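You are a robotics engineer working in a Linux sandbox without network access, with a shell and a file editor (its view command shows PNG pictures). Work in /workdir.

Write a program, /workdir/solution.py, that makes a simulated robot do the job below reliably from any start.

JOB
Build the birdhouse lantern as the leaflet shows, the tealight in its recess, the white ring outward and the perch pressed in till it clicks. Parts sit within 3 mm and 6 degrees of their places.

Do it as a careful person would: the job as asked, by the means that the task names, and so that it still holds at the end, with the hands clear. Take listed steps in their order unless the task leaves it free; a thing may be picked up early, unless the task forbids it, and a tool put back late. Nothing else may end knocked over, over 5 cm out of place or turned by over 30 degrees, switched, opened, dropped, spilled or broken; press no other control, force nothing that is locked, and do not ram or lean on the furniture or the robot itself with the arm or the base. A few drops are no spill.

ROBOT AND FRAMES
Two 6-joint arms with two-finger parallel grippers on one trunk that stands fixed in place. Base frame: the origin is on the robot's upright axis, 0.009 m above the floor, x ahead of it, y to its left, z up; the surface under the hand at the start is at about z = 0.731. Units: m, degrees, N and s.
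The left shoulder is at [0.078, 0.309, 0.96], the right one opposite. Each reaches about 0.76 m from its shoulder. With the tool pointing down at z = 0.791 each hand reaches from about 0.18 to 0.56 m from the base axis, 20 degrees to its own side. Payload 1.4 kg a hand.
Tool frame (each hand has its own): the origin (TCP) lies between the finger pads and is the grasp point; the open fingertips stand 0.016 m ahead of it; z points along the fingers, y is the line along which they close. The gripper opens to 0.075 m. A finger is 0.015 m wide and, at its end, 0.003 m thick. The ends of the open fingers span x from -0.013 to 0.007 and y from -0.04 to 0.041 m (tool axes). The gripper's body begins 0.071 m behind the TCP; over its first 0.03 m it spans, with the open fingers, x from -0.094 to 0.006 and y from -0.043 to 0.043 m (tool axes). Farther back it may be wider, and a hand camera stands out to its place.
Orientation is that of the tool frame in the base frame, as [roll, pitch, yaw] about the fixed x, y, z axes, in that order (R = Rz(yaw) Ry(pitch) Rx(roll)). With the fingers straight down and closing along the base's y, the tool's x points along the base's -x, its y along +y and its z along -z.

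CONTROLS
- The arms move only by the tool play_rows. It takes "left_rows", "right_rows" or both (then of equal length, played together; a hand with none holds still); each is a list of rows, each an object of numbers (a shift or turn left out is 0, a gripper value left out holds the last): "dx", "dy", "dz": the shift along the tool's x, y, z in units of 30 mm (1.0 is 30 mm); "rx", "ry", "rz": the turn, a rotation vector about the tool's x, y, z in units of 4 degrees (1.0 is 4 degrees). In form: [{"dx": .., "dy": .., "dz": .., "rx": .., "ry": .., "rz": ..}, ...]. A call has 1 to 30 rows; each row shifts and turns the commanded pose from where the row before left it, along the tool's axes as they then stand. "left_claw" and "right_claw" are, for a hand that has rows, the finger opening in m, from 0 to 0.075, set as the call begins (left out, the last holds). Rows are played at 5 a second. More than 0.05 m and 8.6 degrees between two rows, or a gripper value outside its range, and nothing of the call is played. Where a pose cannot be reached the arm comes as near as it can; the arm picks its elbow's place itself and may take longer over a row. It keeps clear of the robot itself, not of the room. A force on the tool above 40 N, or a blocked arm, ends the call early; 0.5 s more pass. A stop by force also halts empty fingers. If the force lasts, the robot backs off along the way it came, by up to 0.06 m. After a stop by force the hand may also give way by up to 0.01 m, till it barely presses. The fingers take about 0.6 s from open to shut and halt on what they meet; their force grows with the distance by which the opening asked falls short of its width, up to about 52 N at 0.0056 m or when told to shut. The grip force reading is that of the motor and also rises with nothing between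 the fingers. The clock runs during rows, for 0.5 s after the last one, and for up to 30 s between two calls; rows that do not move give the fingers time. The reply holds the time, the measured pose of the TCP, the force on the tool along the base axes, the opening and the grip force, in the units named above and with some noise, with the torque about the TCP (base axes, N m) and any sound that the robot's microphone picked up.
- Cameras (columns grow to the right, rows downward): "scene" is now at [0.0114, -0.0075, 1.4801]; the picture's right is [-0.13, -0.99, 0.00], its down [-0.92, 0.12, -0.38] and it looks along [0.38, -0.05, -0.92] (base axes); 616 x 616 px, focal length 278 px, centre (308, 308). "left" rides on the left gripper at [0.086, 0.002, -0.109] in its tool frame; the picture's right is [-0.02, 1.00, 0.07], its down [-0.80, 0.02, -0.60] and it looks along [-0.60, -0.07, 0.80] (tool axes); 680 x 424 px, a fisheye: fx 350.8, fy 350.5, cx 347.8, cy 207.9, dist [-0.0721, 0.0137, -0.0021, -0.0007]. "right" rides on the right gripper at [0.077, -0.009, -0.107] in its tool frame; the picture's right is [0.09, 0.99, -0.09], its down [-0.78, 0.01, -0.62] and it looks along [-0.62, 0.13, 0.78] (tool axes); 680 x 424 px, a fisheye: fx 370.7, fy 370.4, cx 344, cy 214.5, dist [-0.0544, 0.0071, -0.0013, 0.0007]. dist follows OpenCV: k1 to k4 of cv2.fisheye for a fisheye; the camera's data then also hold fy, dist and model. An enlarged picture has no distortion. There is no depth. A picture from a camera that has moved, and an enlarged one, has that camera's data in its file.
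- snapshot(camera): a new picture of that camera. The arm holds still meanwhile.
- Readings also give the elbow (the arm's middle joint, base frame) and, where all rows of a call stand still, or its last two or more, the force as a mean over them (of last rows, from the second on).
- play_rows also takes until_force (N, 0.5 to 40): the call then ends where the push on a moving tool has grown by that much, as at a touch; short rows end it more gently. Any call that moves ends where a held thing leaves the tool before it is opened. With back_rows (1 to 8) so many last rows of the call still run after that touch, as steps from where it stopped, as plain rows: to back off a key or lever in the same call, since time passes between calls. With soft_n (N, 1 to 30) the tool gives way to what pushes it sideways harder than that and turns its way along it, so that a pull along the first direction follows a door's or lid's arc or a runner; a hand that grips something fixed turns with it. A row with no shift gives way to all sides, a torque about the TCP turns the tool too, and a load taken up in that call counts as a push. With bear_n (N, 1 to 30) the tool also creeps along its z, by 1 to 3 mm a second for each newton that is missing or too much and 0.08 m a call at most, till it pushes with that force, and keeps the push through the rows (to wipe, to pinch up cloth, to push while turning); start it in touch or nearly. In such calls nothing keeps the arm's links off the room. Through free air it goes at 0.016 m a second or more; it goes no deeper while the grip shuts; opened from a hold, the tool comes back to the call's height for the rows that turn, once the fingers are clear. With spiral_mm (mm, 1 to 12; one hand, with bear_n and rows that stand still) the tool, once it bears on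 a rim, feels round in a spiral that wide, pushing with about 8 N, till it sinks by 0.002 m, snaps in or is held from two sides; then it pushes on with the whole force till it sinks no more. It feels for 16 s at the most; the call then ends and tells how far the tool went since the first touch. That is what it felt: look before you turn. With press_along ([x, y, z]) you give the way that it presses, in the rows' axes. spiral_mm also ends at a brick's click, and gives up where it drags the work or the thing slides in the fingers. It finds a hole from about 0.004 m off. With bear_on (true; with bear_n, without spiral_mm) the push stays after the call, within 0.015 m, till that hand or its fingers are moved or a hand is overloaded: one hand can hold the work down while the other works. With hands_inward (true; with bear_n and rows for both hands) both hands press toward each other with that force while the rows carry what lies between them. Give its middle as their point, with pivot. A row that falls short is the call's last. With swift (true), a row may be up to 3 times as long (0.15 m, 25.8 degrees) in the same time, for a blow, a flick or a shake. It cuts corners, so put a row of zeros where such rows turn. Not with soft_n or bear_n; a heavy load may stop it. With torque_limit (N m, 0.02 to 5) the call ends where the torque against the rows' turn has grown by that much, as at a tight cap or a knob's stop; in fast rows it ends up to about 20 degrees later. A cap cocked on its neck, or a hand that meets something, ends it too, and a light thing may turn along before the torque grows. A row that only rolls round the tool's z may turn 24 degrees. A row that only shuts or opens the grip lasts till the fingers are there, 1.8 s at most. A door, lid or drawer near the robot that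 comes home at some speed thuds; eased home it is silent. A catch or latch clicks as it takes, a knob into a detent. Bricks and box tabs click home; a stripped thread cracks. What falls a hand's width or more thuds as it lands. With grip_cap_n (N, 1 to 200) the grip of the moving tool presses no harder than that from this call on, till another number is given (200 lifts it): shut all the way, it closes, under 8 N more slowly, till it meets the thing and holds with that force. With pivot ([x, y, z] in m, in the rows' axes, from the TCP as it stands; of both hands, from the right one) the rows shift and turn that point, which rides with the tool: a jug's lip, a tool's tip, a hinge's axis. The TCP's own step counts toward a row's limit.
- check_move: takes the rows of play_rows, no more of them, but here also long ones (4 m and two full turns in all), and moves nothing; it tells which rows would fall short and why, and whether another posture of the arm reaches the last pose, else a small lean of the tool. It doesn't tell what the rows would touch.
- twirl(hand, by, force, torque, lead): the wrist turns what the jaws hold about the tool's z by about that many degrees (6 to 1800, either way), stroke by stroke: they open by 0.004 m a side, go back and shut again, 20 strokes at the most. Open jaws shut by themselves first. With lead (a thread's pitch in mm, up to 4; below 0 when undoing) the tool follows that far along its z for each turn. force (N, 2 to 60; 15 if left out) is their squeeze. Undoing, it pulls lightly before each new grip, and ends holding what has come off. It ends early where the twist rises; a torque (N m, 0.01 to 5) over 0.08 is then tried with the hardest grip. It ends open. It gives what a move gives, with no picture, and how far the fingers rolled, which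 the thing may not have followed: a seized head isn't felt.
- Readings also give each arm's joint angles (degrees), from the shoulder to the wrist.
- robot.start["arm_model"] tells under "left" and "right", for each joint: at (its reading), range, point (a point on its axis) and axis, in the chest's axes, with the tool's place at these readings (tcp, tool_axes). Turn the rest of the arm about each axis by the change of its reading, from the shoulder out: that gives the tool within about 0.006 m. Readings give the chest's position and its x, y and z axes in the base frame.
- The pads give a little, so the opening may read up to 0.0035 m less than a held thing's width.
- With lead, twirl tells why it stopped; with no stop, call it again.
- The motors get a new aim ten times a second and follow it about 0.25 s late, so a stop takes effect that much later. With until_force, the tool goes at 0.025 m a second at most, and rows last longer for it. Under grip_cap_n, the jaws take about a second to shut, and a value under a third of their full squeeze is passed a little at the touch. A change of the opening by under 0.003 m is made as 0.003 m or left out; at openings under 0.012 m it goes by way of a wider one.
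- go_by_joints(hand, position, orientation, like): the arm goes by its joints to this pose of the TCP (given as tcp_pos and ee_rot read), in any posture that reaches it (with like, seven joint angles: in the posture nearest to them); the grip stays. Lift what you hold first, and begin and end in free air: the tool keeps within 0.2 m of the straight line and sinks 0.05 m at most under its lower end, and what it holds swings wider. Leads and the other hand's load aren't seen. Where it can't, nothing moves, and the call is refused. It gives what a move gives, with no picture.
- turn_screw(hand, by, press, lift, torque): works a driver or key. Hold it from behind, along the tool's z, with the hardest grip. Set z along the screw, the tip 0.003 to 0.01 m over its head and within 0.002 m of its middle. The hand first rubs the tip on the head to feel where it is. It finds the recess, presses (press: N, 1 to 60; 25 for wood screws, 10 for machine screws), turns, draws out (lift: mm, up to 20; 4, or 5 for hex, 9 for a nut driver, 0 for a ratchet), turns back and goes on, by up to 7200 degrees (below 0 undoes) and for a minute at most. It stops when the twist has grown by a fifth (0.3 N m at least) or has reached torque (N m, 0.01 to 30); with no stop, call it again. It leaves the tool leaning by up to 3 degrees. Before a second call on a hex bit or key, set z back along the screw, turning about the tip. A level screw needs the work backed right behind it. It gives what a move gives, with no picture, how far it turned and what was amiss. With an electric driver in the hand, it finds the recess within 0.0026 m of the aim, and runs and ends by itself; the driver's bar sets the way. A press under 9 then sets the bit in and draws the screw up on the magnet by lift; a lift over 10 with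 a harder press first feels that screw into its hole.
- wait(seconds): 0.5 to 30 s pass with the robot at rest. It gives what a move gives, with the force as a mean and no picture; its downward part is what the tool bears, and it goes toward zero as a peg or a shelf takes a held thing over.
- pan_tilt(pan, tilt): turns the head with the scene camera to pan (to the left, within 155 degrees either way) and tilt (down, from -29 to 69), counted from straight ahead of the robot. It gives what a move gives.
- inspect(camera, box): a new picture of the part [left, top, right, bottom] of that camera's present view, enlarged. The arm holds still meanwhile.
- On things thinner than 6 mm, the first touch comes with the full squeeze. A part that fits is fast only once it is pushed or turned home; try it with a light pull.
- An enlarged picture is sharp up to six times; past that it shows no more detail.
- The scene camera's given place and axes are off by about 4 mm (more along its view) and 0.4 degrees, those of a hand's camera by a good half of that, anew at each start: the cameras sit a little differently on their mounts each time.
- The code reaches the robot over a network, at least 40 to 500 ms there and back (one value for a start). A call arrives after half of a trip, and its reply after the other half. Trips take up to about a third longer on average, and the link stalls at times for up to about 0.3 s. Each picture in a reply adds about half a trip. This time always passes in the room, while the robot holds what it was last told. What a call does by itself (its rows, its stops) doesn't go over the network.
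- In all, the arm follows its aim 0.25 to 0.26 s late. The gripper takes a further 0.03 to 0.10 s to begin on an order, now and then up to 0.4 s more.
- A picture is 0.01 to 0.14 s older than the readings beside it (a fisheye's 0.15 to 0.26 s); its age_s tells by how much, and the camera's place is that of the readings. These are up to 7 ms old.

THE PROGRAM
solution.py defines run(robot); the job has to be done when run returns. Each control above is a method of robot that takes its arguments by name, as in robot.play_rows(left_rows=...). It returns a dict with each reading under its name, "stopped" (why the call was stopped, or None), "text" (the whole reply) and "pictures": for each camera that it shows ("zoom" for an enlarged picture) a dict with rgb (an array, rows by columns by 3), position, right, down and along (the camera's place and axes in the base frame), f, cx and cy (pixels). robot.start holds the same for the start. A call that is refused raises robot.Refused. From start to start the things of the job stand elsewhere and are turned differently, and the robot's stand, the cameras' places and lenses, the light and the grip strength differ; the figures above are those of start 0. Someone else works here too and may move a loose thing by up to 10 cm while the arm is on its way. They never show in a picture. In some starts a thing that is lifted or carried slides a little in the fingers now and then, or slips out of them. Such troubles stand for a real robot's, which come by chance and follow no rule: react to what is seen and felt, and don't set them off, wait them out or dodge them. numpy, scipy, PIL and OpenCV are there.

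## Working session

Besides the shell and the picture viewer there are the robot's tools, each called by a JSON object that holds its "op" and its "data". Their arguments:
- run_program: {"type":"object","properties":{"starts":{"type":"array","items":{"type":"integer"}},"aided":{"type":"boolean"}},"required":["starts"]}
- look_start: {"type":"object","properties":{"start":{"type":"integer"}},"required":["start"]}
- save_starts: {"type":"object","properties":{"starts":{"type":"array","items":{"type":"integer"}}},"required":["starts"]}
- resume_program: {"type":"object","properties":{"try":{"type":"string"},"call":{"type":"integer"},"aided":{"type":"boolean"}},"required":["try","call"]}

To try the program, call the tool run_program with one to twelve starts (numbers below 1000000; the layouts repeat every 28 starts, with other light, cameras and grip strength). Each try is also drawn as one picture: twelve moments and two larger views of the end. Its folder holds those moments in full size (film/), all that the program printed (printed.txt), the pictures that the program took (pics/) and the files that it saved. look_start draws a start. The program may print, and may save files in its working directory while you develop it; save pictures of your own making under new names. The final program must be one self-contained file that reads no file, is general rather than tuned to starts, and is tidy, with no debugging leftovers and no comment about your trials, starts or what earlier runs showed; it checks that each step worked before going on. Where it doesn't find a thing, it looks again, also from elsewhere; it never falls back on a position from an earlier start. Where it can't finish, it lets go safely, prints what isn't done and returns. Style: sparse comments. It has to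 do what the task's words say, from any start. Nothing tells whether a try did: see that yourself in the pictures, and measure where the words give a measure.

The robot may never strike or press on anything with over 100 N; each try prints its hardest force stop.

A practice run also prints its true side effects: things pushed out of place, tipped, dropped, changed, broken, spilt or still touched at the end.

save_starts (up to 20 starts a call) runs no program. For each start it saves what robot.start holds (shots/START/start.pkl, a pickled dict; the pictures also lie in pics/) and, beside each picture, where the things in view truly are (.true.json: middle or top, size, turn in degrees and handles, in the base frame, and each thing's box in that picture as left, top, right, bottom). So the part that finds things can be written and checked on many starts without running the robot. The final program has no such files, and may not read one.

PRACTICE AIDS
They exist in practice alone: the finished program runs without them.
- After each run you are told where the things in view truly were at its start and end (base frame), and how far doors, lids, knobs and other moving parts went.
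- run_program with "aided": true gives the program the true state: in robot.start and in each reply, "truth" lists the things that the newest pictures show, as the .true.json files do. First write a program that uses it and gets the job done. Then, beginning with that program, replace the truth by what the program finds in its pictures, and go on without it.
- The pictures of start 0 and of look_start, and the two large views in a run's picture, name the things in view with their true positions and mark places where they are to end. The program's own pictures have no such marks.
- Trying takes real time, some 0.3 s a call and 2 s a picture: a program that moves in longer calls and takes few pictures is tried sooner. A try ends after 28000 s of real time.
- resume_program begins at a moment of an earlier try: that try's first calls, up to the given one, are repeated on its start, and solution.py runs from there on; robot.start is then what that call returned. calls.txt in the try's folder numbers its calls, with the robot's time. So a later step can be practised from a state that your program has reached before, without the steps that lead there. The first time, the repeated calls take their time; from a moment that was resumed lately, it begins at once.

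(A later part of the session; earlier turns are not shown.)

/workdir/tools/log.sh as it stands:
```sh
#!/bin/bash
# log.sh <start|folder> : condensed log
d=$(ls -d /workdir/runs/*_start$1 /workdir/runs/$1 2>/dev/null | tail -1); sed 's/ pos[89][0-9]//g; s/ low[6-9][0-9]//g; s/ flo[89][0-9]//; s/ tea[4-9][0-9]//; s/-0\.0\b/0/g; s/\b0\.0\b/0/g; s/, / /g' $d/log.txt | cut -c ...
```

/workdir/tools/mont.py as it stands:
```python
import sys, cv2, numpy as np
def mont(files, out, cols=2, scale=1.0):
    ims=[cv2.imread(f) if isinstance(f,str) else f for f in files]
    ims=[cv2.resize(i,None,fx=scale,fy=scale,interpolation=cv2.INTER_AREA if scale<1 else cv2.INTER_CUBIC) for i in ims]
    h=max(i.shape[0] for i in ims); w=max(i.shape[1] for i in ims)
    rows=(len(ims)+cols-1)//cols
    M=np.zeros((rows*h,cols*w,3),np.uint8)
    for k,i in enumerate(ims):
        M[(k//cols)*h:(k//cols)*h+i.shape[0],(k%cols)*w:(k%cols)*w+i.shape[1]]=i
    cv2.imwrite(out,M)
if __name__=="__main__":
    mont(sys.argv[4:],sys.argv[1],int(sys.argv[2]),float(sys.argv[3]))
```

```bash
cd /workdir; ls tools exp tmp | head -150; cat tools/sum.sh tools/part.sh tools/build.sh; cat tmp/plan.py
```

```text
exp:
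base.py
calib.py
close.py
fine.py
hook.py
meet.py
push.py
survey.py
t.py
t1.py
t2.py
t3.py

tmp:
a.png
b.png
c.py
cal.py
cal_008_start0.pkl
err.py
feas.py
finger.py
loc010.pkl
maps.py
o1
o2
plan.py
s1.txt
s2.txt
sf2.py
shapefit.py
skew.py
surv.py
t.py
x.py

tools:
build.sh
dev.py
ed.py
log.sh
look.py
maps.py
mont.py
near.py
part.sh
sum.sh
#!/bin/bash
# sum.sh <start|folder>... : only plans, setbacks, stops
for s in "$@"; do d=$(ls -d /workdir/runs/*_start$s /workdir/runs/$s 2>/dev/null | tail -1); echo "== $(basename $d)"
python3 - $d/log.txt <<'PY'
import sys,re
out=[];L=0;reach=0
for l in open(sys.argv[1]):
    l=l.rstrip()
    if m:=re.match(r' L(\d+)',l): L=int(m[1])
    elif m:=re.match(r'PLAN c(\d+) t\d+ cpu\d+ (...).*? ([\d.]+) (l|r)\w+ (\[\[.*\]\]) pitch (\S+) (\S+) skew (\S+) slide (\S+)',l):
        out.append('|L%d %s%s %s%s%s'%(L+1,m[2],m[3],m[4],'>'*m[5].count('], ['),' sk'+m[8] if m[8]!='0' else ''))
    elif 'out of reach :' in l:
        j=re.search(r'joint (\d)',l); t='J'+(j[1] if j else '?')
        if out[-1]!=t: out.append(t)
    elif l.startswith('  !'):
        t=re.sub(r'stopped in row \d+ \(\w+ hand\): the force on the tool changed by.*got','',l).strip()
        if len(t)>7: out.append(t[:90])
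    elif l.startswith(('   miss','   press','  grip','  view','front')): pass
    else: out.append(('@L%d '%L if l.startswith(('Setback','TROUBLE')) else '')+l.strip()[:110])
print(' '.join(out))
PY
done
#!/bin/bash
# part.sh start from to
/workdir/tools/log.sh $1 | awk -v a=$2 -v b=$3 '/^ L[0-9]/{n=substr($1,2)+0} n>=a&&n<=b' | sed 's/stopped in row \([0-9]*\) (\(.\)[a-z]* hand): the force on the tool changed.*/touch r\1/' | awk '/^   miss/{sub(/^ +miss/," M"); printf "%s",$0; next} {printf "\n%s",$0}' | sed 's/ | /|/g'; echo
#!/bin/bash
# usage: build.sh files...  -> solution.py
cd /workdir; cat "$@" > solution.py; python3 -m py_compile solution.py && wc -l solution.py
exec(open('/workdir/tools/dev.py').read())
def make_job(s):
    class R: start=pickle.load(open(f'shots/{s}/start.pkl','rb'))
    job=Job(R); P,sc,z0=truth_parts(s); site=job.site; site.parts=list(P.values()); site.scale=sc; site.level=z0; job.floor=P['floor']
    site.leaflets=find_leaflets(site.head,z0)
    return job
def text(p):
    G=p.grasps.T[p.holds]; pit=lambda T:round(np.degrees(np.arctan2(-T[2,0],-T[2,2])))
    return '%s:%s%s%.1f(%d,%d%s%s)'%(p.part.kind[:2],p.arm.hand[0],'>'*len(p.meetings),p.cost,pit(p.part.T@G[0]),pit(p.seat.T@G[-1]),' sk%d'%round(p.skew/DEG) if p.skew else '',' sl%d'%(p.slide*1000) if p.slide else '')
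if __name__=='__main__':
  for s in [int(a) for a in sys.argv[1:]] or range(28):
    job=make_job(s); out=[]; t=time.time()
    for kind in ['tealight']+['post']*4+['low wall']*2+['entrance wall','gable wall','perch','roof','bird']:
        try: p=job.next_plan(kind); out.append(text(p)); part,seat=p.part,p.seat
        except Trouble:
            out.append(kind[:2].upper()+':XXX'); part=[q for q in job.site.all_of(kind) if q.parent is not job.floor][0]
            seat=[g[0] for g in job.seats(kind) if all(norm(q.origin-g[0].origin)>.01 for q in job.house() if q.kind==kind)][0]
        part.parent,part.seat=seat.parent,seat.seat
    print(s,*out,'%.0fs'%(time.time()-t),flush=True)
```

```bash
cd /workdir && tools/sum.sh 035_start0 035_start1 035_start27 035_start4 035_start8 035_start14; cat tools/near.py; cat tools/dev.py | head -70
```

```text
== 035_start0
|L1 tea0.2 r |L9 pos0.1 l |L17 pos0.6 l |L25 pos3.1 l sk-10 |L33 pos3.7 r sk-5 |L41 low0.0 r |L49 low0.1 r |L59 ent3.2 r sk5 |L67 gab0.0 r |L75 per15.2 r> @L76 Setback: the fingers missed the perch |L77 per14.5 r>> sk-5 !c501 heard: snap |L93 roo0.1 l |L101 bir8.4 r> UNDONE [] END calls 606 scale 1.064 level 0.7330
== 035_start1
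|L1 tea0.2 l |L9 pos0.0 l |L17 pos0.0 l |L25 pos0.0 l |L33 pos0.0 l |L41 low0.1 r |L49 low0.2 l |L57 ent3.0 l sk5 |L65 gab1.8 r |L73 per5.2 l @L76 Setback: the house can't be held from behind |L77 per4.5 l @L77 Setback: the house can't be held from behind |L78 per4.5 l @L78 Setback: the house can't be held from behind |L79 per4.5 l @L79 Setback: the house can't be held from behind |L80 per4.4 l @L80 Setback: the house can't be held from behind |L81 per4.4 l @L81 Setback: the house can't be held from behind |L82 per4.5 l @L82 Setback: the house can't be held from behind UNDONE ['perch', 'roof', 'bird'] END calls 526 scale 1.075 level 0.7311
== 035_start27
|L1 tea0.2 r |L9 pos0.0 l |L17 pos0.0 l |L25 pos0.1 l |L35 pos1.3 l |L47 low0.1 r |L59 low0.1 r |L71 ent0.7 r |L83 gab0.0 r |L91 per5.3 l sk15 @L102 Setback: the perch or its place is not where it should be |L103 per0.7 l @L107 Setback: the perch or its place is not where it should be |L108 per0.7 l !c660 heard: snap |L115 roo0.0 l |L123 bir3.8 l sk-10 UNDONE [] END calls 742 scale 1.032 level 0.7504
== 035_start4
|L1 tea0.2 r |L9 pos0.0 l |L17 pos0.0 l |L25 pos0.0 l @L46 Setback: the post does not go in |L47 pos0.0 l |L52 pos0.0 l |L64 low0.1 r |L72 low0.1 r |L82 ent2.1 l |L92 gab2.2 r sk5 |L100 per11.2 r>> !c667 heard: snap |L115 roo0.9 l |L124 bir5.7 l sk20 !c751 heard: thud @L131 Setback: the bird did not stay in its place refound bird 0.8538207497159929 [0.5786 0.0472 0.731 ] 90.00001444586493 @L131 Setback: the bird is out of reach @L131 Setback: the bird is out of reach @L131 Setback: the bird is out of reach @L131 Setback: the bird is out of reach @L131 Setback: the bird is out of reach UNDONE ['bird'] END calls 822 scale 0.942 level 0.7248
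== 035_start8
|L1 tea0.4 l |L13 pos0.1 l |L27 pos0.1 l |L39 pos0.7 l |L47 pos1.7 l @L68 Setback: the post does not go in |L69 pos2.2 l |L90 low0.1 r |L98 low2.4 r |L110 ent1.9 r |L124 gab0.1 r |L134 per7.1 r> @L135 Setback: the fingers missed the perch |L136 per7.1 r> @L137 Setback: the fingers missed the perch |L138 per7.1 r> @L138 Setback: the perch is not where it was |L139 per7.0 r sk-5 @L141 Setback: no clear way for the left hand |L142 per14.5 r>> @L147 Setback: no clear way for the left hand |L148 per14.5 r>> @L153 Setback: no clear way for the left hand UNDONE ['perch', 'roof', 'bird'] END calls 990 scale 0.983 level 0.7322
== 035_start14
|L1 tea0.2 l |L13 pos0.1 l |L21 pos0.1 l |L29 pos0.3 l @L28 Setback: the post faces another way |L29 pos0.1 l |L46 pos0.3 l |L54 low2.8 r |L65 low3.6 l sk10 !c369 left hand out of reach, : row 1 (row 1: the arm can't take that pose from this postu |L75 ent0.3 r |L83 gab0.2 r |L91 per3.8 r @L96 Setback: the perch or its place is not where it should be |L97 per4.2 r @L100 Setback: the perch or its place is not where it should be |L101 per4.4 r @L103 Setback: the perch or its place is not where it should be |L104 per4.6 r @L107 Setback: the perch or its place is not where it should be !c660 heard: thud stopped in row 8 (right hand): the held thing left the tool; the command @L107 TROUBLE the perch slipped out of the fingers UNDONE ['perch', 'roof', 'bird'] END calls 660 scale 0.971 level 0.7406
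"near.py run kind[,kind] n:cams ... [bare] [raw] [sNNN] [pNN]: crops round parts"
import os; os.path.exists("/workdir/tmp/a.png") and os.remove("/workdir/tmp/a.png")
exec(open('/workdir/tools/dev.py').read())
A=sys.argv[3:]; ims=[]; size=([int(a[1:]) for a in A if a[0]=='s']+[390])[0]; pad=([int(a[1:]) for a in A if a[0]=='p']+[12])[0]
for a in [a for a in A if ':' in a]:
    n,c=a.split(':'); job,(views,parts,unsure)=load_look(sys.argv[1],n); s=job.site
    if 'raw' not in A: s.study(views,parts,unsure)
    ps=[p for p in parts if short(p) in sys.argv[2].split(',') or short(p)[:3] in sys.argv[2].split(',')]
    for v in views:
        if (v.chain[-1].hand[0] if v.parent else 's') in c:
            im=overlay(v,[] if 'bare' in A else parts,[*s.things,*s.arms],size=size,crop=ps,pad=pad/1000*v.density(ps[0].middle),col=(255,255,0) if 'cyan' in A else (255,0,255)); cv2.putText(im,n,(3,16),0,.6,(255,0,0),2); ims.append(im)
mont(ims,'/workdir/tmp/a.png',min(len(ims),1560//size))
import os
os.environ['OPENBLAS_NUM_THREADS']='1'
import sys,glob,pickle,json,os,time
sys.path.insert(0,'/workdir/tools')
from mont import mont
for _f in sorted(glob.glob('/workdir/src/*.py')): exec(compile(open(_f).read(),_f,'exec'))
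np.set_printoptions(precision=4,suppress=True,linewidth=200)
def tool_of(r,h):
    return pose(r[h+'_tcp_pos'],Rotation.from_euler('xyz',r[h+'_ee_rot'],degrees=True).as_matrix())
def loadpic(path):
    d=json.load(open(path.replace('.png','.json'))); d['rgb']=cv2.imread(path)[:,:,::-1].copy(); return d
def rectify(view,T,xr,yr,ppm=5,scale=1.0,grid=10):
    "plane z=0 of T; ranges in nominal mm"
    xs=np.arange(xr[0],xr[1],1/ppm); ys=np.arange(yr[1],yr[0],-1/ppm)
    A,B=np.meshgrid(xs,ys); P=np.stack([A,B,0*A],-1)*scale/1000
    uv=view.project(P@T[:3,:3].T+T[:3,3]).astype('f4')
    im=cv2.remap(view.rgb[:,:,::-1].copy(),uv,None,cv2.INTER_CUBIC); ov=im.copy()
    if grid:
        for x in range(int(np.ceil(xr[0]/grid))*grid,int(xr[1]),grid):
            u=int((x-xr[0])*ppm); cv2.line(ov,(u,0),(u,9999),(255,0,0),1); cv2.putText(ov,str(x),(u+1,12),0,0.4,(255,0,0),1); cv2.putText(im,str(x),(u+1,12),0,0.4,(255,0,0),1)
        for y in range(int(np.ceil(yr[0]/grid))*grid,int(yr[1]),grid):
            v=int((yr[1]-y)*ppm); cv2.line(ov,(0,v),(9999,v),(255,0,0),1); cv2.putText(ov,str(y),(1,v-2),0,0.4,(255,0,0),1); cv2.putText(im,str(y),(1,v-2),0,0.4,(255,0,0),1)
    return cv2.addWeighted(im,0.7,ov,0.3,0)
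def overlay(view,parts,blockers=(),zoom=2,crop=False,pad=20,size=None,col=(255,0,255)):
    im=view.rgb[:,:,::-1]; lo=np.zeros(2,int)
    if crop:
        uv=view.project(np.concatenate([p.corners for p in (parts if crop is True else crop)]))
        lo=np.clip(uv.min(0)-pad,0,view.size-8).astype(int); hi=np.maximum(np.clip(uv.max(0)+pad,0,view.size).astype(int),lo+8); im=im[lo[1]:hi[1],lo[0]:hi[0]]
    if size: zoom=size/max(im.shape[:2])
    im=cv2.resize(np.ascontiguousarray(im),None,fx=zoom,fy=zoom,interpolation=cv2.INTER_CUBIC)
    for p in parts:
        t=Track(view,p,list(parts)+list(blockers))
        if not len(t.edges): continue
        uv,half,n=t.image_edges()
        for a,h in zip(uv,half):
            q=[tuple(int(v) for v in np.round(((a+sg*0.5*h-lo+0.5)*zoom-0.5)*16)) for sg in (1,-1)]
            cv2.line(im,q[0],q[1],col,1,cv2.LINE_AA,4)
    return im
def mm(g): return '[%5.1f %5.1f %5.1f mm %5.2f %5.2f %5.2f d]'%(*(g[:3]*1000),*(g[3:6]/DEG))

def truth_parts(s):
    T=json.load(open(f'/workdir/shots/{s%28}/pics/000_scene.true.json'))['things']
    g=lambda n:[t for t in T if t['name']==n]
    f=g('birdhouse floor')[0]; sc=(f['size'][0]/0.150+f['size'][1]/0.134)/2; z0=f['foot_top_z'][0]
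    P={}
    def add(key,shape,c,z,yaw,off=(0,0,0)): P[key]=Part(shape,upright([c[0],c[1],z0+z*sc],yaw*DEG)@pose(np.array(off)*sc),sc)
    add('floor','floor',f['centre'],0,f['yaw'])
    ps=g('corner post'); c=np.array([p['centre'] for p in ps]); d=(c[2]+c[3]-c[0]-c[1])
    add('post rack','post rack',c.mean(0),0,np.arctan2(d[1],d[0])/DEG,(0.05,0,0))
    for i,p in enumerate(ps): add(f'post {i}','post',p['centre'],0.016,p['yaw']+180)
    ws=g('low wall')+g('gable wall')+g('entrance wall')
    add('wall rack','wall rack',np.mean([w['centre'] for w in ws],0),0,ws[-1]['yaw'],(0,0.0015,0))
    for k,w in zip(('low wall 0','low wall 1','gable wall','entrance wall'),ws): add(k,w['name'],w['centre'],0.005,w['yaw'],(0,0.003*(w['tilt']>92),0))
    t=g('roof')[0]; add('roof','roof',t['centre'],0,t['yaw'])
    t=g('wooden bird')[0]; add('bird','bird',t['centre'],0,t['yaw'],(0.0047,0,0))
    t=g('battery tealight')[0]; add('tealight','tealight',t['centre'],0,0)
    t=g('perch')[0]; add('perch','perch',t['centre'],0.007,t['yaw']+90,(0.0165,0,0))
    return P,sc,z0

def shapefit(make,free,items,iters=(2,1.5,1,.7,.5,.3,.3),minsup=0.4,par=None):
    "make(**par)->{kind:Shape}; items: (list of (view,part,blockers), doubts)"
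    import inspect
    par={**{k:float(p.default) for k,p in inspect.signature(make).parameters.items()},**(par or {})}; free=free.split() if free else list(par); n=len(free); p0=dict(par)
    homes=[{b:b.seat for b in D} for _,D in items]
    for sp in iters:
        base=make(**par); dE={k:[] for k in base}
        for k in free:
            for eps in (0.01,-0.01,0.002):
                alt=make(**{**par,k:par[k]+eps})
                if all(alt[j].edges.shape==base[j].edges.shape and abs(alt[j].edges[:,0]-base[j].edges[:,0]).max()<3e-4 for j in base): break
```

```bash
cd /workdir && tools/part.sh 035_start27 96 125
```

```text
 L96 c530 lr gab85 ent94 low49 low52 pos78 per*67 M [-0.8 -0.5 5.6] [0.4 0.2 -0.1] [3 1 1]
 L97 c536 lr gab79 ent73 low48 low50 pos61 per*68 l[0.7 1.6 0.1|-0.2 0 -0.2] low[0.3 -1.3 0|0.1 0.6 -1.0] M [0.4 -0.7 -1.6] [0.2 0.1 0] [1 2 2]
 L98 c541 lr gab84 ent88 low52 low54 per*84 l[-1.0 -1.2 -0.7|0.1 0.1 0.1] M [1.1 -1.5 2.9] [-0.4 -0.3 0] [0 -2 0]
 L99 c550 lr gab78 ent74 low49 low50 pos56 per*79 l[1.4 1.4 0.1|-0.3 -0.1 -0.2] flo[-0.4 -1.4 0|0 0 0] M [-0.6 1.3 -2.1] [0.7 -0.1 -0.5] [0 0 1]
 L100 c555 lr gab83 ent81 low51 low53 pos35 per*61 l[-1.8 -2.1 0.3|-0.2 0.3 -0.3] flo[0 1.4 0|0 0 0.2] M [0.5 0.1 2.0] [1.0 -1.1 0.4] [0 2 0]
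 L101 c564 lr gab85 ent93 low54 low56 pos77 per*82 l[1.4 1.9 -0.8|-0.1 0.1 0.5] M [-1.2 1.4 -0.6] [0.2 0.8 0] [3 -1 2]
 L102 c568 lr gab84 ent87 low50 low53 pos77 per*39 l[-1.2 -2.1 0.3|0 -0.3 -0.7]
Setback: the perch or its place is not where it should be
PLAN c579 t1010 cpu97 perch 0.7 left [[-34.0 0 -2.0]] pitch 22 -9 skew 0 slide 0 [ 0. -2.]
 L103 c584 slr gab90 ent95 per*93 r[0.1 0.4 2.0|0.2 -0.1 0] per*[0.4 0.3 0.2|0.2 0 0.1] M [1.9 98.7 21.1] [-2.2 1.9 -0.1] [3 -1 1]
  grip c586 0 mm 40.6 N
 L104 c590 slr gab90 ent90 per*91 r[2.4 1.1 0.2|0 -0.4 -0.1] M [-0.5 -0.9 23.5] [-0.7 0.5 -0.1] [1 2 0]
 L105 c596 lr gab84 ent93 low52 low52 pos71 per*67 l[0.6 1.5 -0.9|0.3 0 0.2] M [-1.2 -1.4 6.9] [0.2 0 0] [-2 1 -1]
 L106 c605 lr gab83 ent92 low54 low57 pos70 per*78 M [0.5 -0.3 -4.6] [0.3 -0.5 -0.1] [1 0 1]
   press [0 0.5 -0.5|-0.3 0 -0.5] [1.0 0.2 -0.3|-0.1 0.3 -0.3] 2.0 0 -1.0
   press [0.3 -1.1 1.0|-0.9 -0.1 -0.6] [2.0 -1.6 0.2|-0.1 0 -0.3] 3.0 -1.0 -1.0
 L107 c609 lr gab72 ent57 low52 low48 pos30 per*32
Setback: the perch or its place is not where it should be
PLAN c622 t1095 cpu103 perch 0.7 left [[-34.0 0 -2.0]] pitch 22 -10 skew 0 slide 0 [ 0. -2.]
 L108 c627 slr gab83 ent97 per*93 r[-0.2 0.6 1.4|0.2 -0.1 0.1] tea[0.1 -1.3 0|0 0 0] per*[-0.2 -0.3 -0.1|-0.1 0 -0.1] M [1.4 100.8 21.7] [-0.7 0 0.1] [1 -1 0]
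  grip c629 0 mm 40.5 N
 L109 c633 slr gab92 ent96 per*89 r[1.9 0.6 -0.1|-0.1 -0.3 -0.1] M [0.8 0.2 22.3] [-0.5 0.2 0] [0 2 0]
 L110 c640 lr gab84 ent93 low51 low52 per*71 l[0.6 1.9 -1.3|0.3 0 0.3] M [-0.8 -1.5 7.3] [0.1 0.4 0.2] [4 0 1]
 L111 c649 lr gab83 ent96 low54 low57 pos75 per*76 M [0.5 0.6 -5.9] [0.1 0.1 -0.1] [-1 1 -1]
   press [-0.5 0.4 0.6|-0.1 -0.1 0.1] [0.7 0 -0.7|-0.1 0.2 -0.3] 1.0 0 0
   press [0.4 -0.5 0.5|-0.5 0.1 0.1] [0.9 -0.6 -0.5|0 -0.1 -0.2] 3.0 0 0
  view dropped left
 L112 c653 lr gab71 ent60 pos66 M [0 2.1 -9.4] [1.0 0 -0.1] [4 0 3]
   press [0 0.2 1.4|-1.0 0.2 0] [-0.4 0.4 -0.1|-2.3 0.3 0.3] 5.0 3.0 2.0
   press [-0.1 -0.2 1.5|-0.8 0.2 -0.2] [1.6 -0.7 -0.2|-1.4 -0.2 -0.1] 7.0 5.0 1.0
   press [0 -0.5 1.5|-0.6 0.2 -0.3] [1.3 -0.9 -1.6|-0.3 -0.1 -0.1] 8.0 5.0 2.0
  view dropped left
 L113 c658 lr gab77 ent67 pos78 M [0.5 1.0 -11.8] [0.9 0.2 0.1] [3 2 8]
   press [-0.7 0 0.5|-0.8 0.3 0.2] [1.9 -0.8 -1.2|-0.1 -0.2 -0.2] 10.0 8.0 1.0
  !c660 heard: snap
   press [-0.7 -0.6 1.1|-0.4 0.3 -0.1] [0.1 -0.8 -0.4|-0.1 -0.2 -0.2] 11.0 10.0 3.0
 L114 c666 lr gab87 ent96 low59 per70 r[-0.6 1.6 0.8|0.2 0 0.3] flo[-0.2 -1.3 0|0 0 0.2] per[0 -0.3 0.1|1.7 -1.2 -0.2]
PLAN c666 t1185 cpu107 roof 0 left [[0 0 71.0]] pitch 20 20 skew 0 slide 0 [0. 0.]
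 L115 c671 sl roo92 l[1.1 -0.5 -0.8|0.2 -0.2 -0.1] roo[-1.4 -0.7 -0.1|0 0 0]
 L116 c673 l roo91
  grip c677 15.7 mm 53.0 N
  grip c679 15.7 mm 53.1 N
 L117 c680 l roo*91 roo*[2.2 0.1 -1.2|0.1 0 0]
 L118 c684 slr gab66 ent92 low37 low49 per84 roo*92 l[-0.7 -0.5 -3.0|1.0 -0.3 0.3] r[-0.1 3.1 0.1|-0.5 -0.1 0.3] flo[-1.1 -0.6 -0.2|0 0 0] roo*[0.1 0.3 0.2|-0.1 0 M [1.2 1.8 17.9] [0.6 1.7 19.8] [1.3 0 0.4] [1 0 0]
 L119 c690 slr gab65 ent93 low29 per87 roo*91 l[-1.2 -0.8 -0.8|0.1 0.1 -0.2] roo*[-0.2 -0.1 -0.1|0 -0.1 0] M [-0.8 -1.3 5.1] [-0.1 -1.3 5.1] [0 -0.2 -0.5] [0 0 -3]
 L120 c699 lr gab72 ent97 per92 roo*91 roo*[0.1 0 0|0 0 0] M [-0.9 0.9 -7.0] [-0.8 0.9 -6.7] [0.2 0.2 -0.1] [1 -1 0]
 L121 c702 lr gab71 ent97 per92 roo*92 roo*[-0.1 -0.2 0|0 0 -0.1] M [0.3 0.2 -13.7] [0.4 0.1 -13.7] [0 -0.2 -0.1] [0 0 1]
 L122 c706 lr roo95 gab77 ent96 per90 l[-0.8 -1.0 -1.0|0 0.1 -0.1] roo[0.5 -0.2 0.3|-0.1 0.1 0.2]
PLAN c706 t1237 cpu111 bird 3.8 left [[3.0 0 30.0]] pitch 30 30 skew -10 slide 0 [0. 0.]
 L123 c710 sl bir85 l[-0.7 3.1 1.8|0.4 0.1 0.1] bir[-0.3 -0.3 0.1|0 0 0.2]
 L124 c712 l bir69
  grip c716 13.3 mm 6.1 N
  grip c718 12.6 mm 53.3 N
 L125 c719 l bir*77 bir*[1.5 0 0.1|0.2 1.9 0]
```

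```bash
cd /workdir && python3 tools/near.py 035_start27 per 101:lr 102:lr 106:lr 107:lr s390 p25
```

```text
(no output)
```

View /workdir/tmp/a.png

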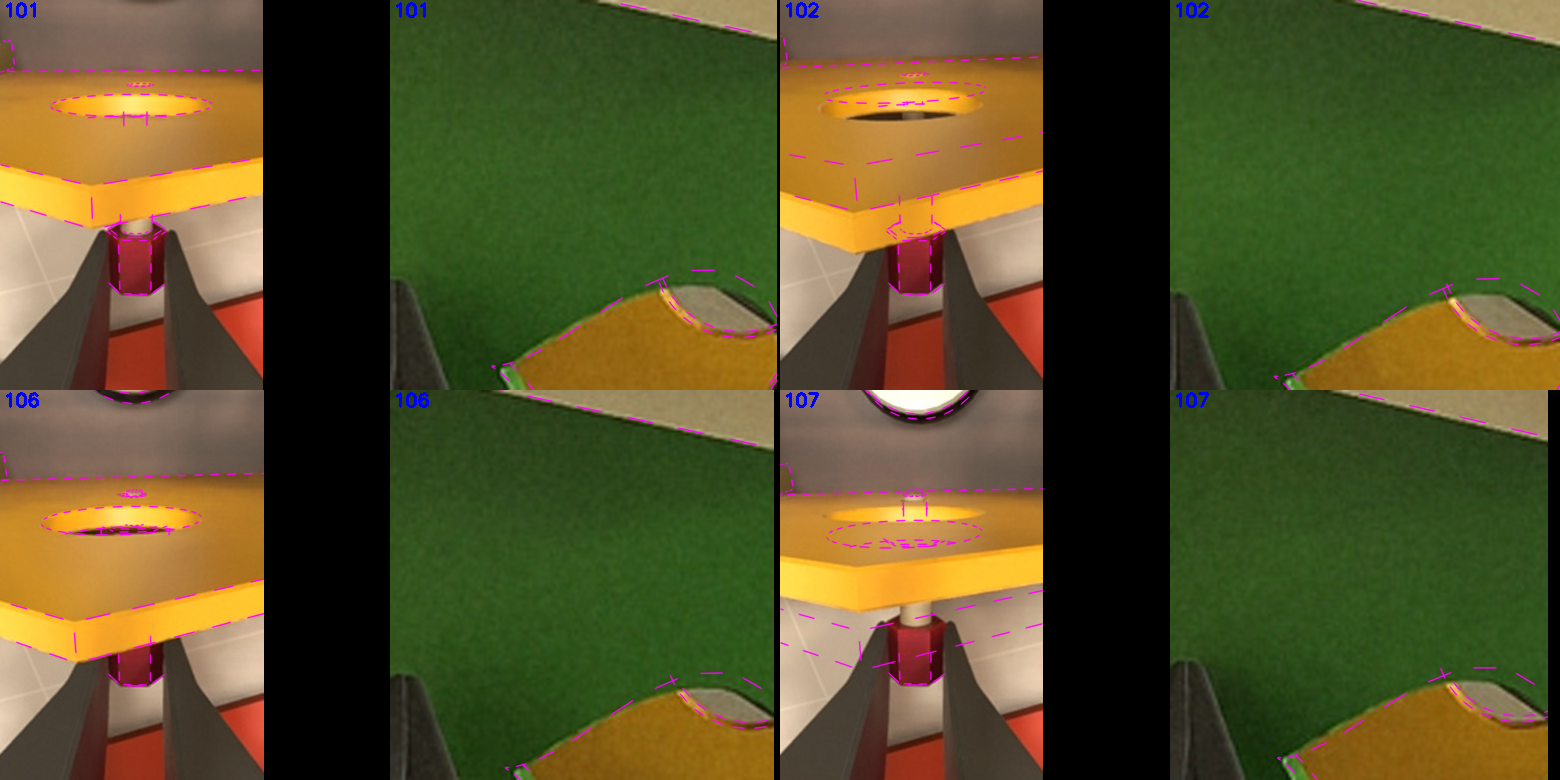

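```bash
cd /workdir && tools/part.sh 035_start14 91 108 | cut -c1-260; python3 tools/near.py 035_start14 per 95:lr 96:lr 100:r 103:r 107:r s390 p25
```

```text
 L91 c515 r per93 r[0.2 -3.6 -0.6|-0.9 -0.2 -0.1] per[-1.8 2.6 0.4|0 0 0.1]
 L92 c517 r per92
  grip c521 13.9 mm 59.2 N
  grip c523 13.9 mm 59.0 N
 L93 c524 r per*85 per*[0.4 -0.3 -0.9|0.1 -0.7 0.2]
 L94 c529 slr gab80 ent88 per*86 l[1.5 -3.2 2.1|-1.1 -0.6 0.1] r[2.8 -2.0 -3.0|-1.4 -0.4 0.3] flo[0.9 0.1 -0.8|0 0 0] per*[0.7 0.2 -1.2|-0.3 0.3 0.2] M [-1.2 100.0 19.0] [1.0 -0.3 -0.2] [5 1 -6]
  grip c531 0 mm 45.4 N
 L95 c535 slr gab68 ent81 low57 pos73 per*70 l[0.4 1.8 -2.4|0.8 0.2 -0.6] M [-1.8 1.5 21.5] [0.5 -0.3 0] [0 1 0]
 L96 c542 lr gab69 ent90 per*15 r[0.5 -1.1 -1.6|-0.2 0 -0.1]
Setback: the perch or its place is not where it should be
PLAN c555 t1066 cpu91 perch 4.2 right [[-30.0 0 1.0]] pitch 22 -1 skew 0 slide 0 [ 0. -2.]
 L97 c561 slr gab79 ent88 per*86 l[0.7 -1.1 1.8|-0.8 -0.3 0.3] per*[0.1 -0.3 0.4|0 0 -0.3] M [-2.0 99.4 20.8] [0.1 0.5 0.4] [4 0 -6]
  grip c563 0 mm 45.5 N
 L98 c567 slr flo77 gab67 ent85 low55 pos76 per*71 l[1.0 1.9 -2.0|0.5 0.1 -0.4] M [-3.2 2.0 20.6] [0 0.1 0] [1 2 -1]
 L99 c574 lr gab70 ent86 per*51 M [0.8 -2.0 4.6] [0.3 -0.1 -0.1] [-4 -2 4]
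  !c580 touch r3
 L100 c582 lr gab72 ent87 pos79 per*28
Setback: the perch or its place is not where it should be
PLAN c595 t1157 cpu96 perch 4.4 right [[-30.0 -1.0 2.0]] pitch 22 -1 skew 0 slide 0 [ 0. -2.]
 L101 c601 slr gab82 ent90 per*93 l[0.7 -1.1 1.3|-0.7 -0.2 0.3] per*[-0.2 0.7 0.4|-0.5 -0.2 -0.2] M [-2.3 98.7 21.5] [-0.1 0.7 0.7] [-4 1 5]
  grip c603 0 mm 45.5 N
 L102 c607 slr flo76 gab66 ent86 low57 pos79 per*68 l[0.2 1.2 -1.3|0.4 0.3 -0.5] M [-4.1 4.0 22.6] [-0.2 0.3 0.1] [1 2 -1]
 L103 c614 lr gab69 ent89 per*22 r[0.4 -1.0 -1.5|-0.1 0.1 -0.1]
Setback: the perch or its place is not where it should be
PLAN c627 t1238 cpu101 perch 4.6 right [[-30.0 0 2.0]] pitch 22 0 skew 0 slide 0 [ 0. -2.]
 L104 c633 slr gab83 ent87 per*88 l[0.7 -1.0 1.1|-0.6 -0.1 0.3] per*[-0.2 -0.5 -0.1|0.2 -0.3 0] M [-2.9 103.5 23.1] [-0.6 0.6 -0.4] [-1 1 1]
  grip c635 0 mm 44.7 N
 L105 c639 slr gab67 ent81 per*71 l[0.4 1.0 -2.0|0.4 0.1 -0.4] r[1.8 -1.3 -0.4|-0.1 0.1 -0.1] M [-2.7 2.2 22.3] [0.1 0.2 0.1] [4 1 -6]
 L106 c646 lr gab70 ent90 pos79 per*50 r[-0.6 -0.1 -1.4|-0.1 0.1 0] M [0.4 -1.3 5.0] [-0.2 -0.2 -0.2] [0 -1 0]
  !c653 touch r3
 L107 c655 lr gab71 ent89 per*14
Setback: the perch or its place is not where it should be
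  !c660 heard: thud stopped in row 8 (right hand): the held thing left the tool; the commanded pose is now the measured one
TROUBLE the perch slipped out of the fingers
UNDONE ['perch' 'roof' 'bird']
END calls 660 scale 0.971 level 0.7406
```

View /workdir/tmp/a.png

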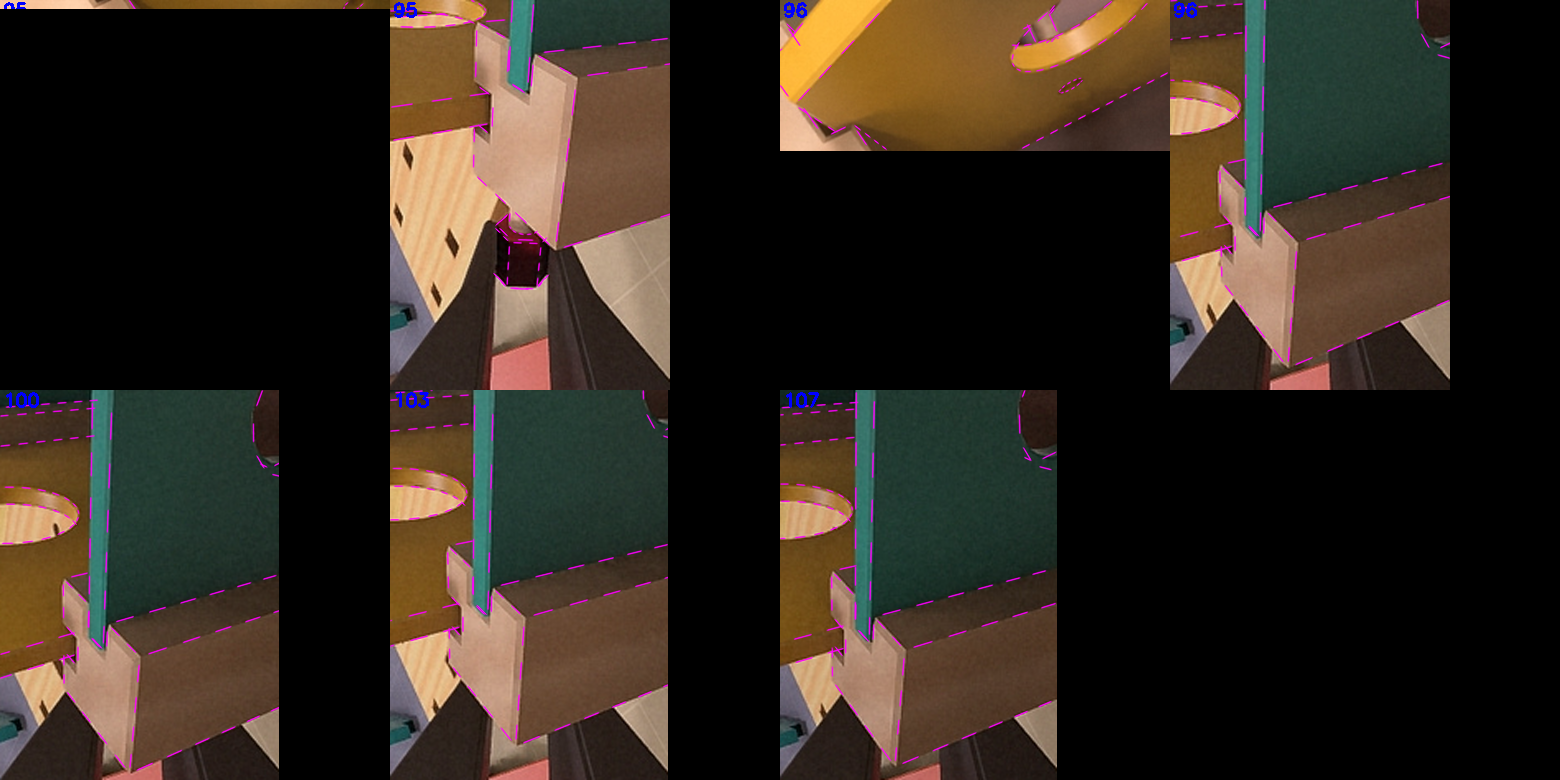

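```bash
cd /workdir && sed -n 650,662p runs/035_start14/calls.txt | cut -c1-200; tools/part.sh 035_start8 133 142 | cut -c1-260;  tools/part.sh 035_start0 74 80 | cut -c1-260; python3 tools/near.py 035_start8 per 134:r 135:r 136:r 137:r 138:r 139:r 140:r 141:r s390 p25
```

```text
650 875.4 s play_rows
651 876.5 s play_rows
652 877.7 s play_rows
653 878.9 s play_rows
654 879.2 s inspect
655 879.6 s inspect
656 881.9 s play_rows
657 883.2 s play_rows
658 890.0 s play_rows
659 891.2 s play_rows
660 894.1 s play_rows

 L133 c828 lr gab91 ent97 gab[0.3 -0.8 0|-0.2 0.1 0]
PLAN c828 t1540 cpu107 perch 7.1 right [[-9.0 0 0] [-31.0 0 0]] pitch -10 -10 skew 0 slide 0 [ 0. -2.]
 L134 c832 sr per90 r[-2.3 -1.5 0.6|-0.4 0.5 0] per[0.3 -0.1 0|0 0 0]
 L135 c834 r per91
  grip c836 0 mm 46.1 N
Setback: the fingers missed the perch
PLAN c847 t1567 cpu111 perch 7.1 right [[-9.0 0 0] [-31.0 0 0]] pitch -10 -10 skew 0 slide 0 [ 0. -2.]
 L136 c852 sr per90 per[0.4 -0.2 0|0 0 0.2]
 L137 c854 r per90
  grip c856 0 mm 46.1 N
Setback: the fingers missed the perch
PLAN c867 t1598 cpu115 perch 7.1 right [[-9.0 0 0] [-31.0 0 0]] pitch -10 -10 skew 0 slide 0 [ 0. -2.]
  view dropped scene
  view dropped right
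 L138 c872 sr  per[0 0 0|0 0 0]
Setback: the perch is not where it was
PLAN c883 t1625 cpu119 perch 7.0 right [[-31.0 0 0]] pitch 0 0 skew -5 slide 0 [ 0. -2.]
 L139 c888 r per92 r[0.1 -2.0 -0.1|-0.5 -0.1 -0.1] per[0.4 1.1 0.1|0 0 0.2]
 L140 c890 r per91
  grip c892 14.3 mm 59.6 N
  grip c894 14.3 mm 59.6 N
 L141 c895 r per*84 per*[1.7 -0.6 -1.8|0.5 -0.6 -0.1]
Setback: no clear way for the left hand
PLAN c906 t1667 cpu123 perch 14.5 right [[-31.0 -1.0 1.0] [-9.0 0 0] [-31.0 0 0]] pitch 22 0 skew 0 slide 0 [ 0. -2.]
 L142 c912 lr per*91 l[-1.4 -1.6 -1.1|0 0.3 -0.5] per*[-0.7 -0.2 0.2|0.4 -0.2 0.1]

 L74 c402 lr gab82 ent78 gab[0.8 -0.5 0|0 -0.1 0]
PLAN c402 t721 cpu89 perch 15.2 right [[-10.0 0 0] [-34.0 0 0]] pitch -20 10 skew 0 slide 0 [ 0. -2.]
 L75 c406 sr per90 per[-0.4 0.1 0|0 0 -0.3]
 L76 c408 r per90
  grip c410 0 mm 36.7 N
Setback: the fingers missed the perch
PLAN c421 t748 cpu96 perch 14.5 right [[-34.0 0 0] [-10.0 0 0] [-34.0 0 0]] pitch 10 50 skew -5 slide 0 [ 0. -2.]
 L77 c426 sr per90 r[0.4 -1.9 0.1|-0.6 -0.1 -0.1] per[0 0.3 0|0 0 0.3]
 L78 c428 r per90
  grip c432 13.8 mm 51.8 N
  grip c434 13.8 mm 51.8 N
 L79 c435 r per*60 per*[-1.2 -0.1 -0.7|0.1 -0.6 0]
 L80 c442 lr per*80 l[-1.2 -1.0 1.6|-0.2 0.1 -0.3] r[-0.1 0.3 -2.2|-0.3 0.3 0] per*[1.3 0.5 0.2|-0.3 1.7 -0.7]
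```

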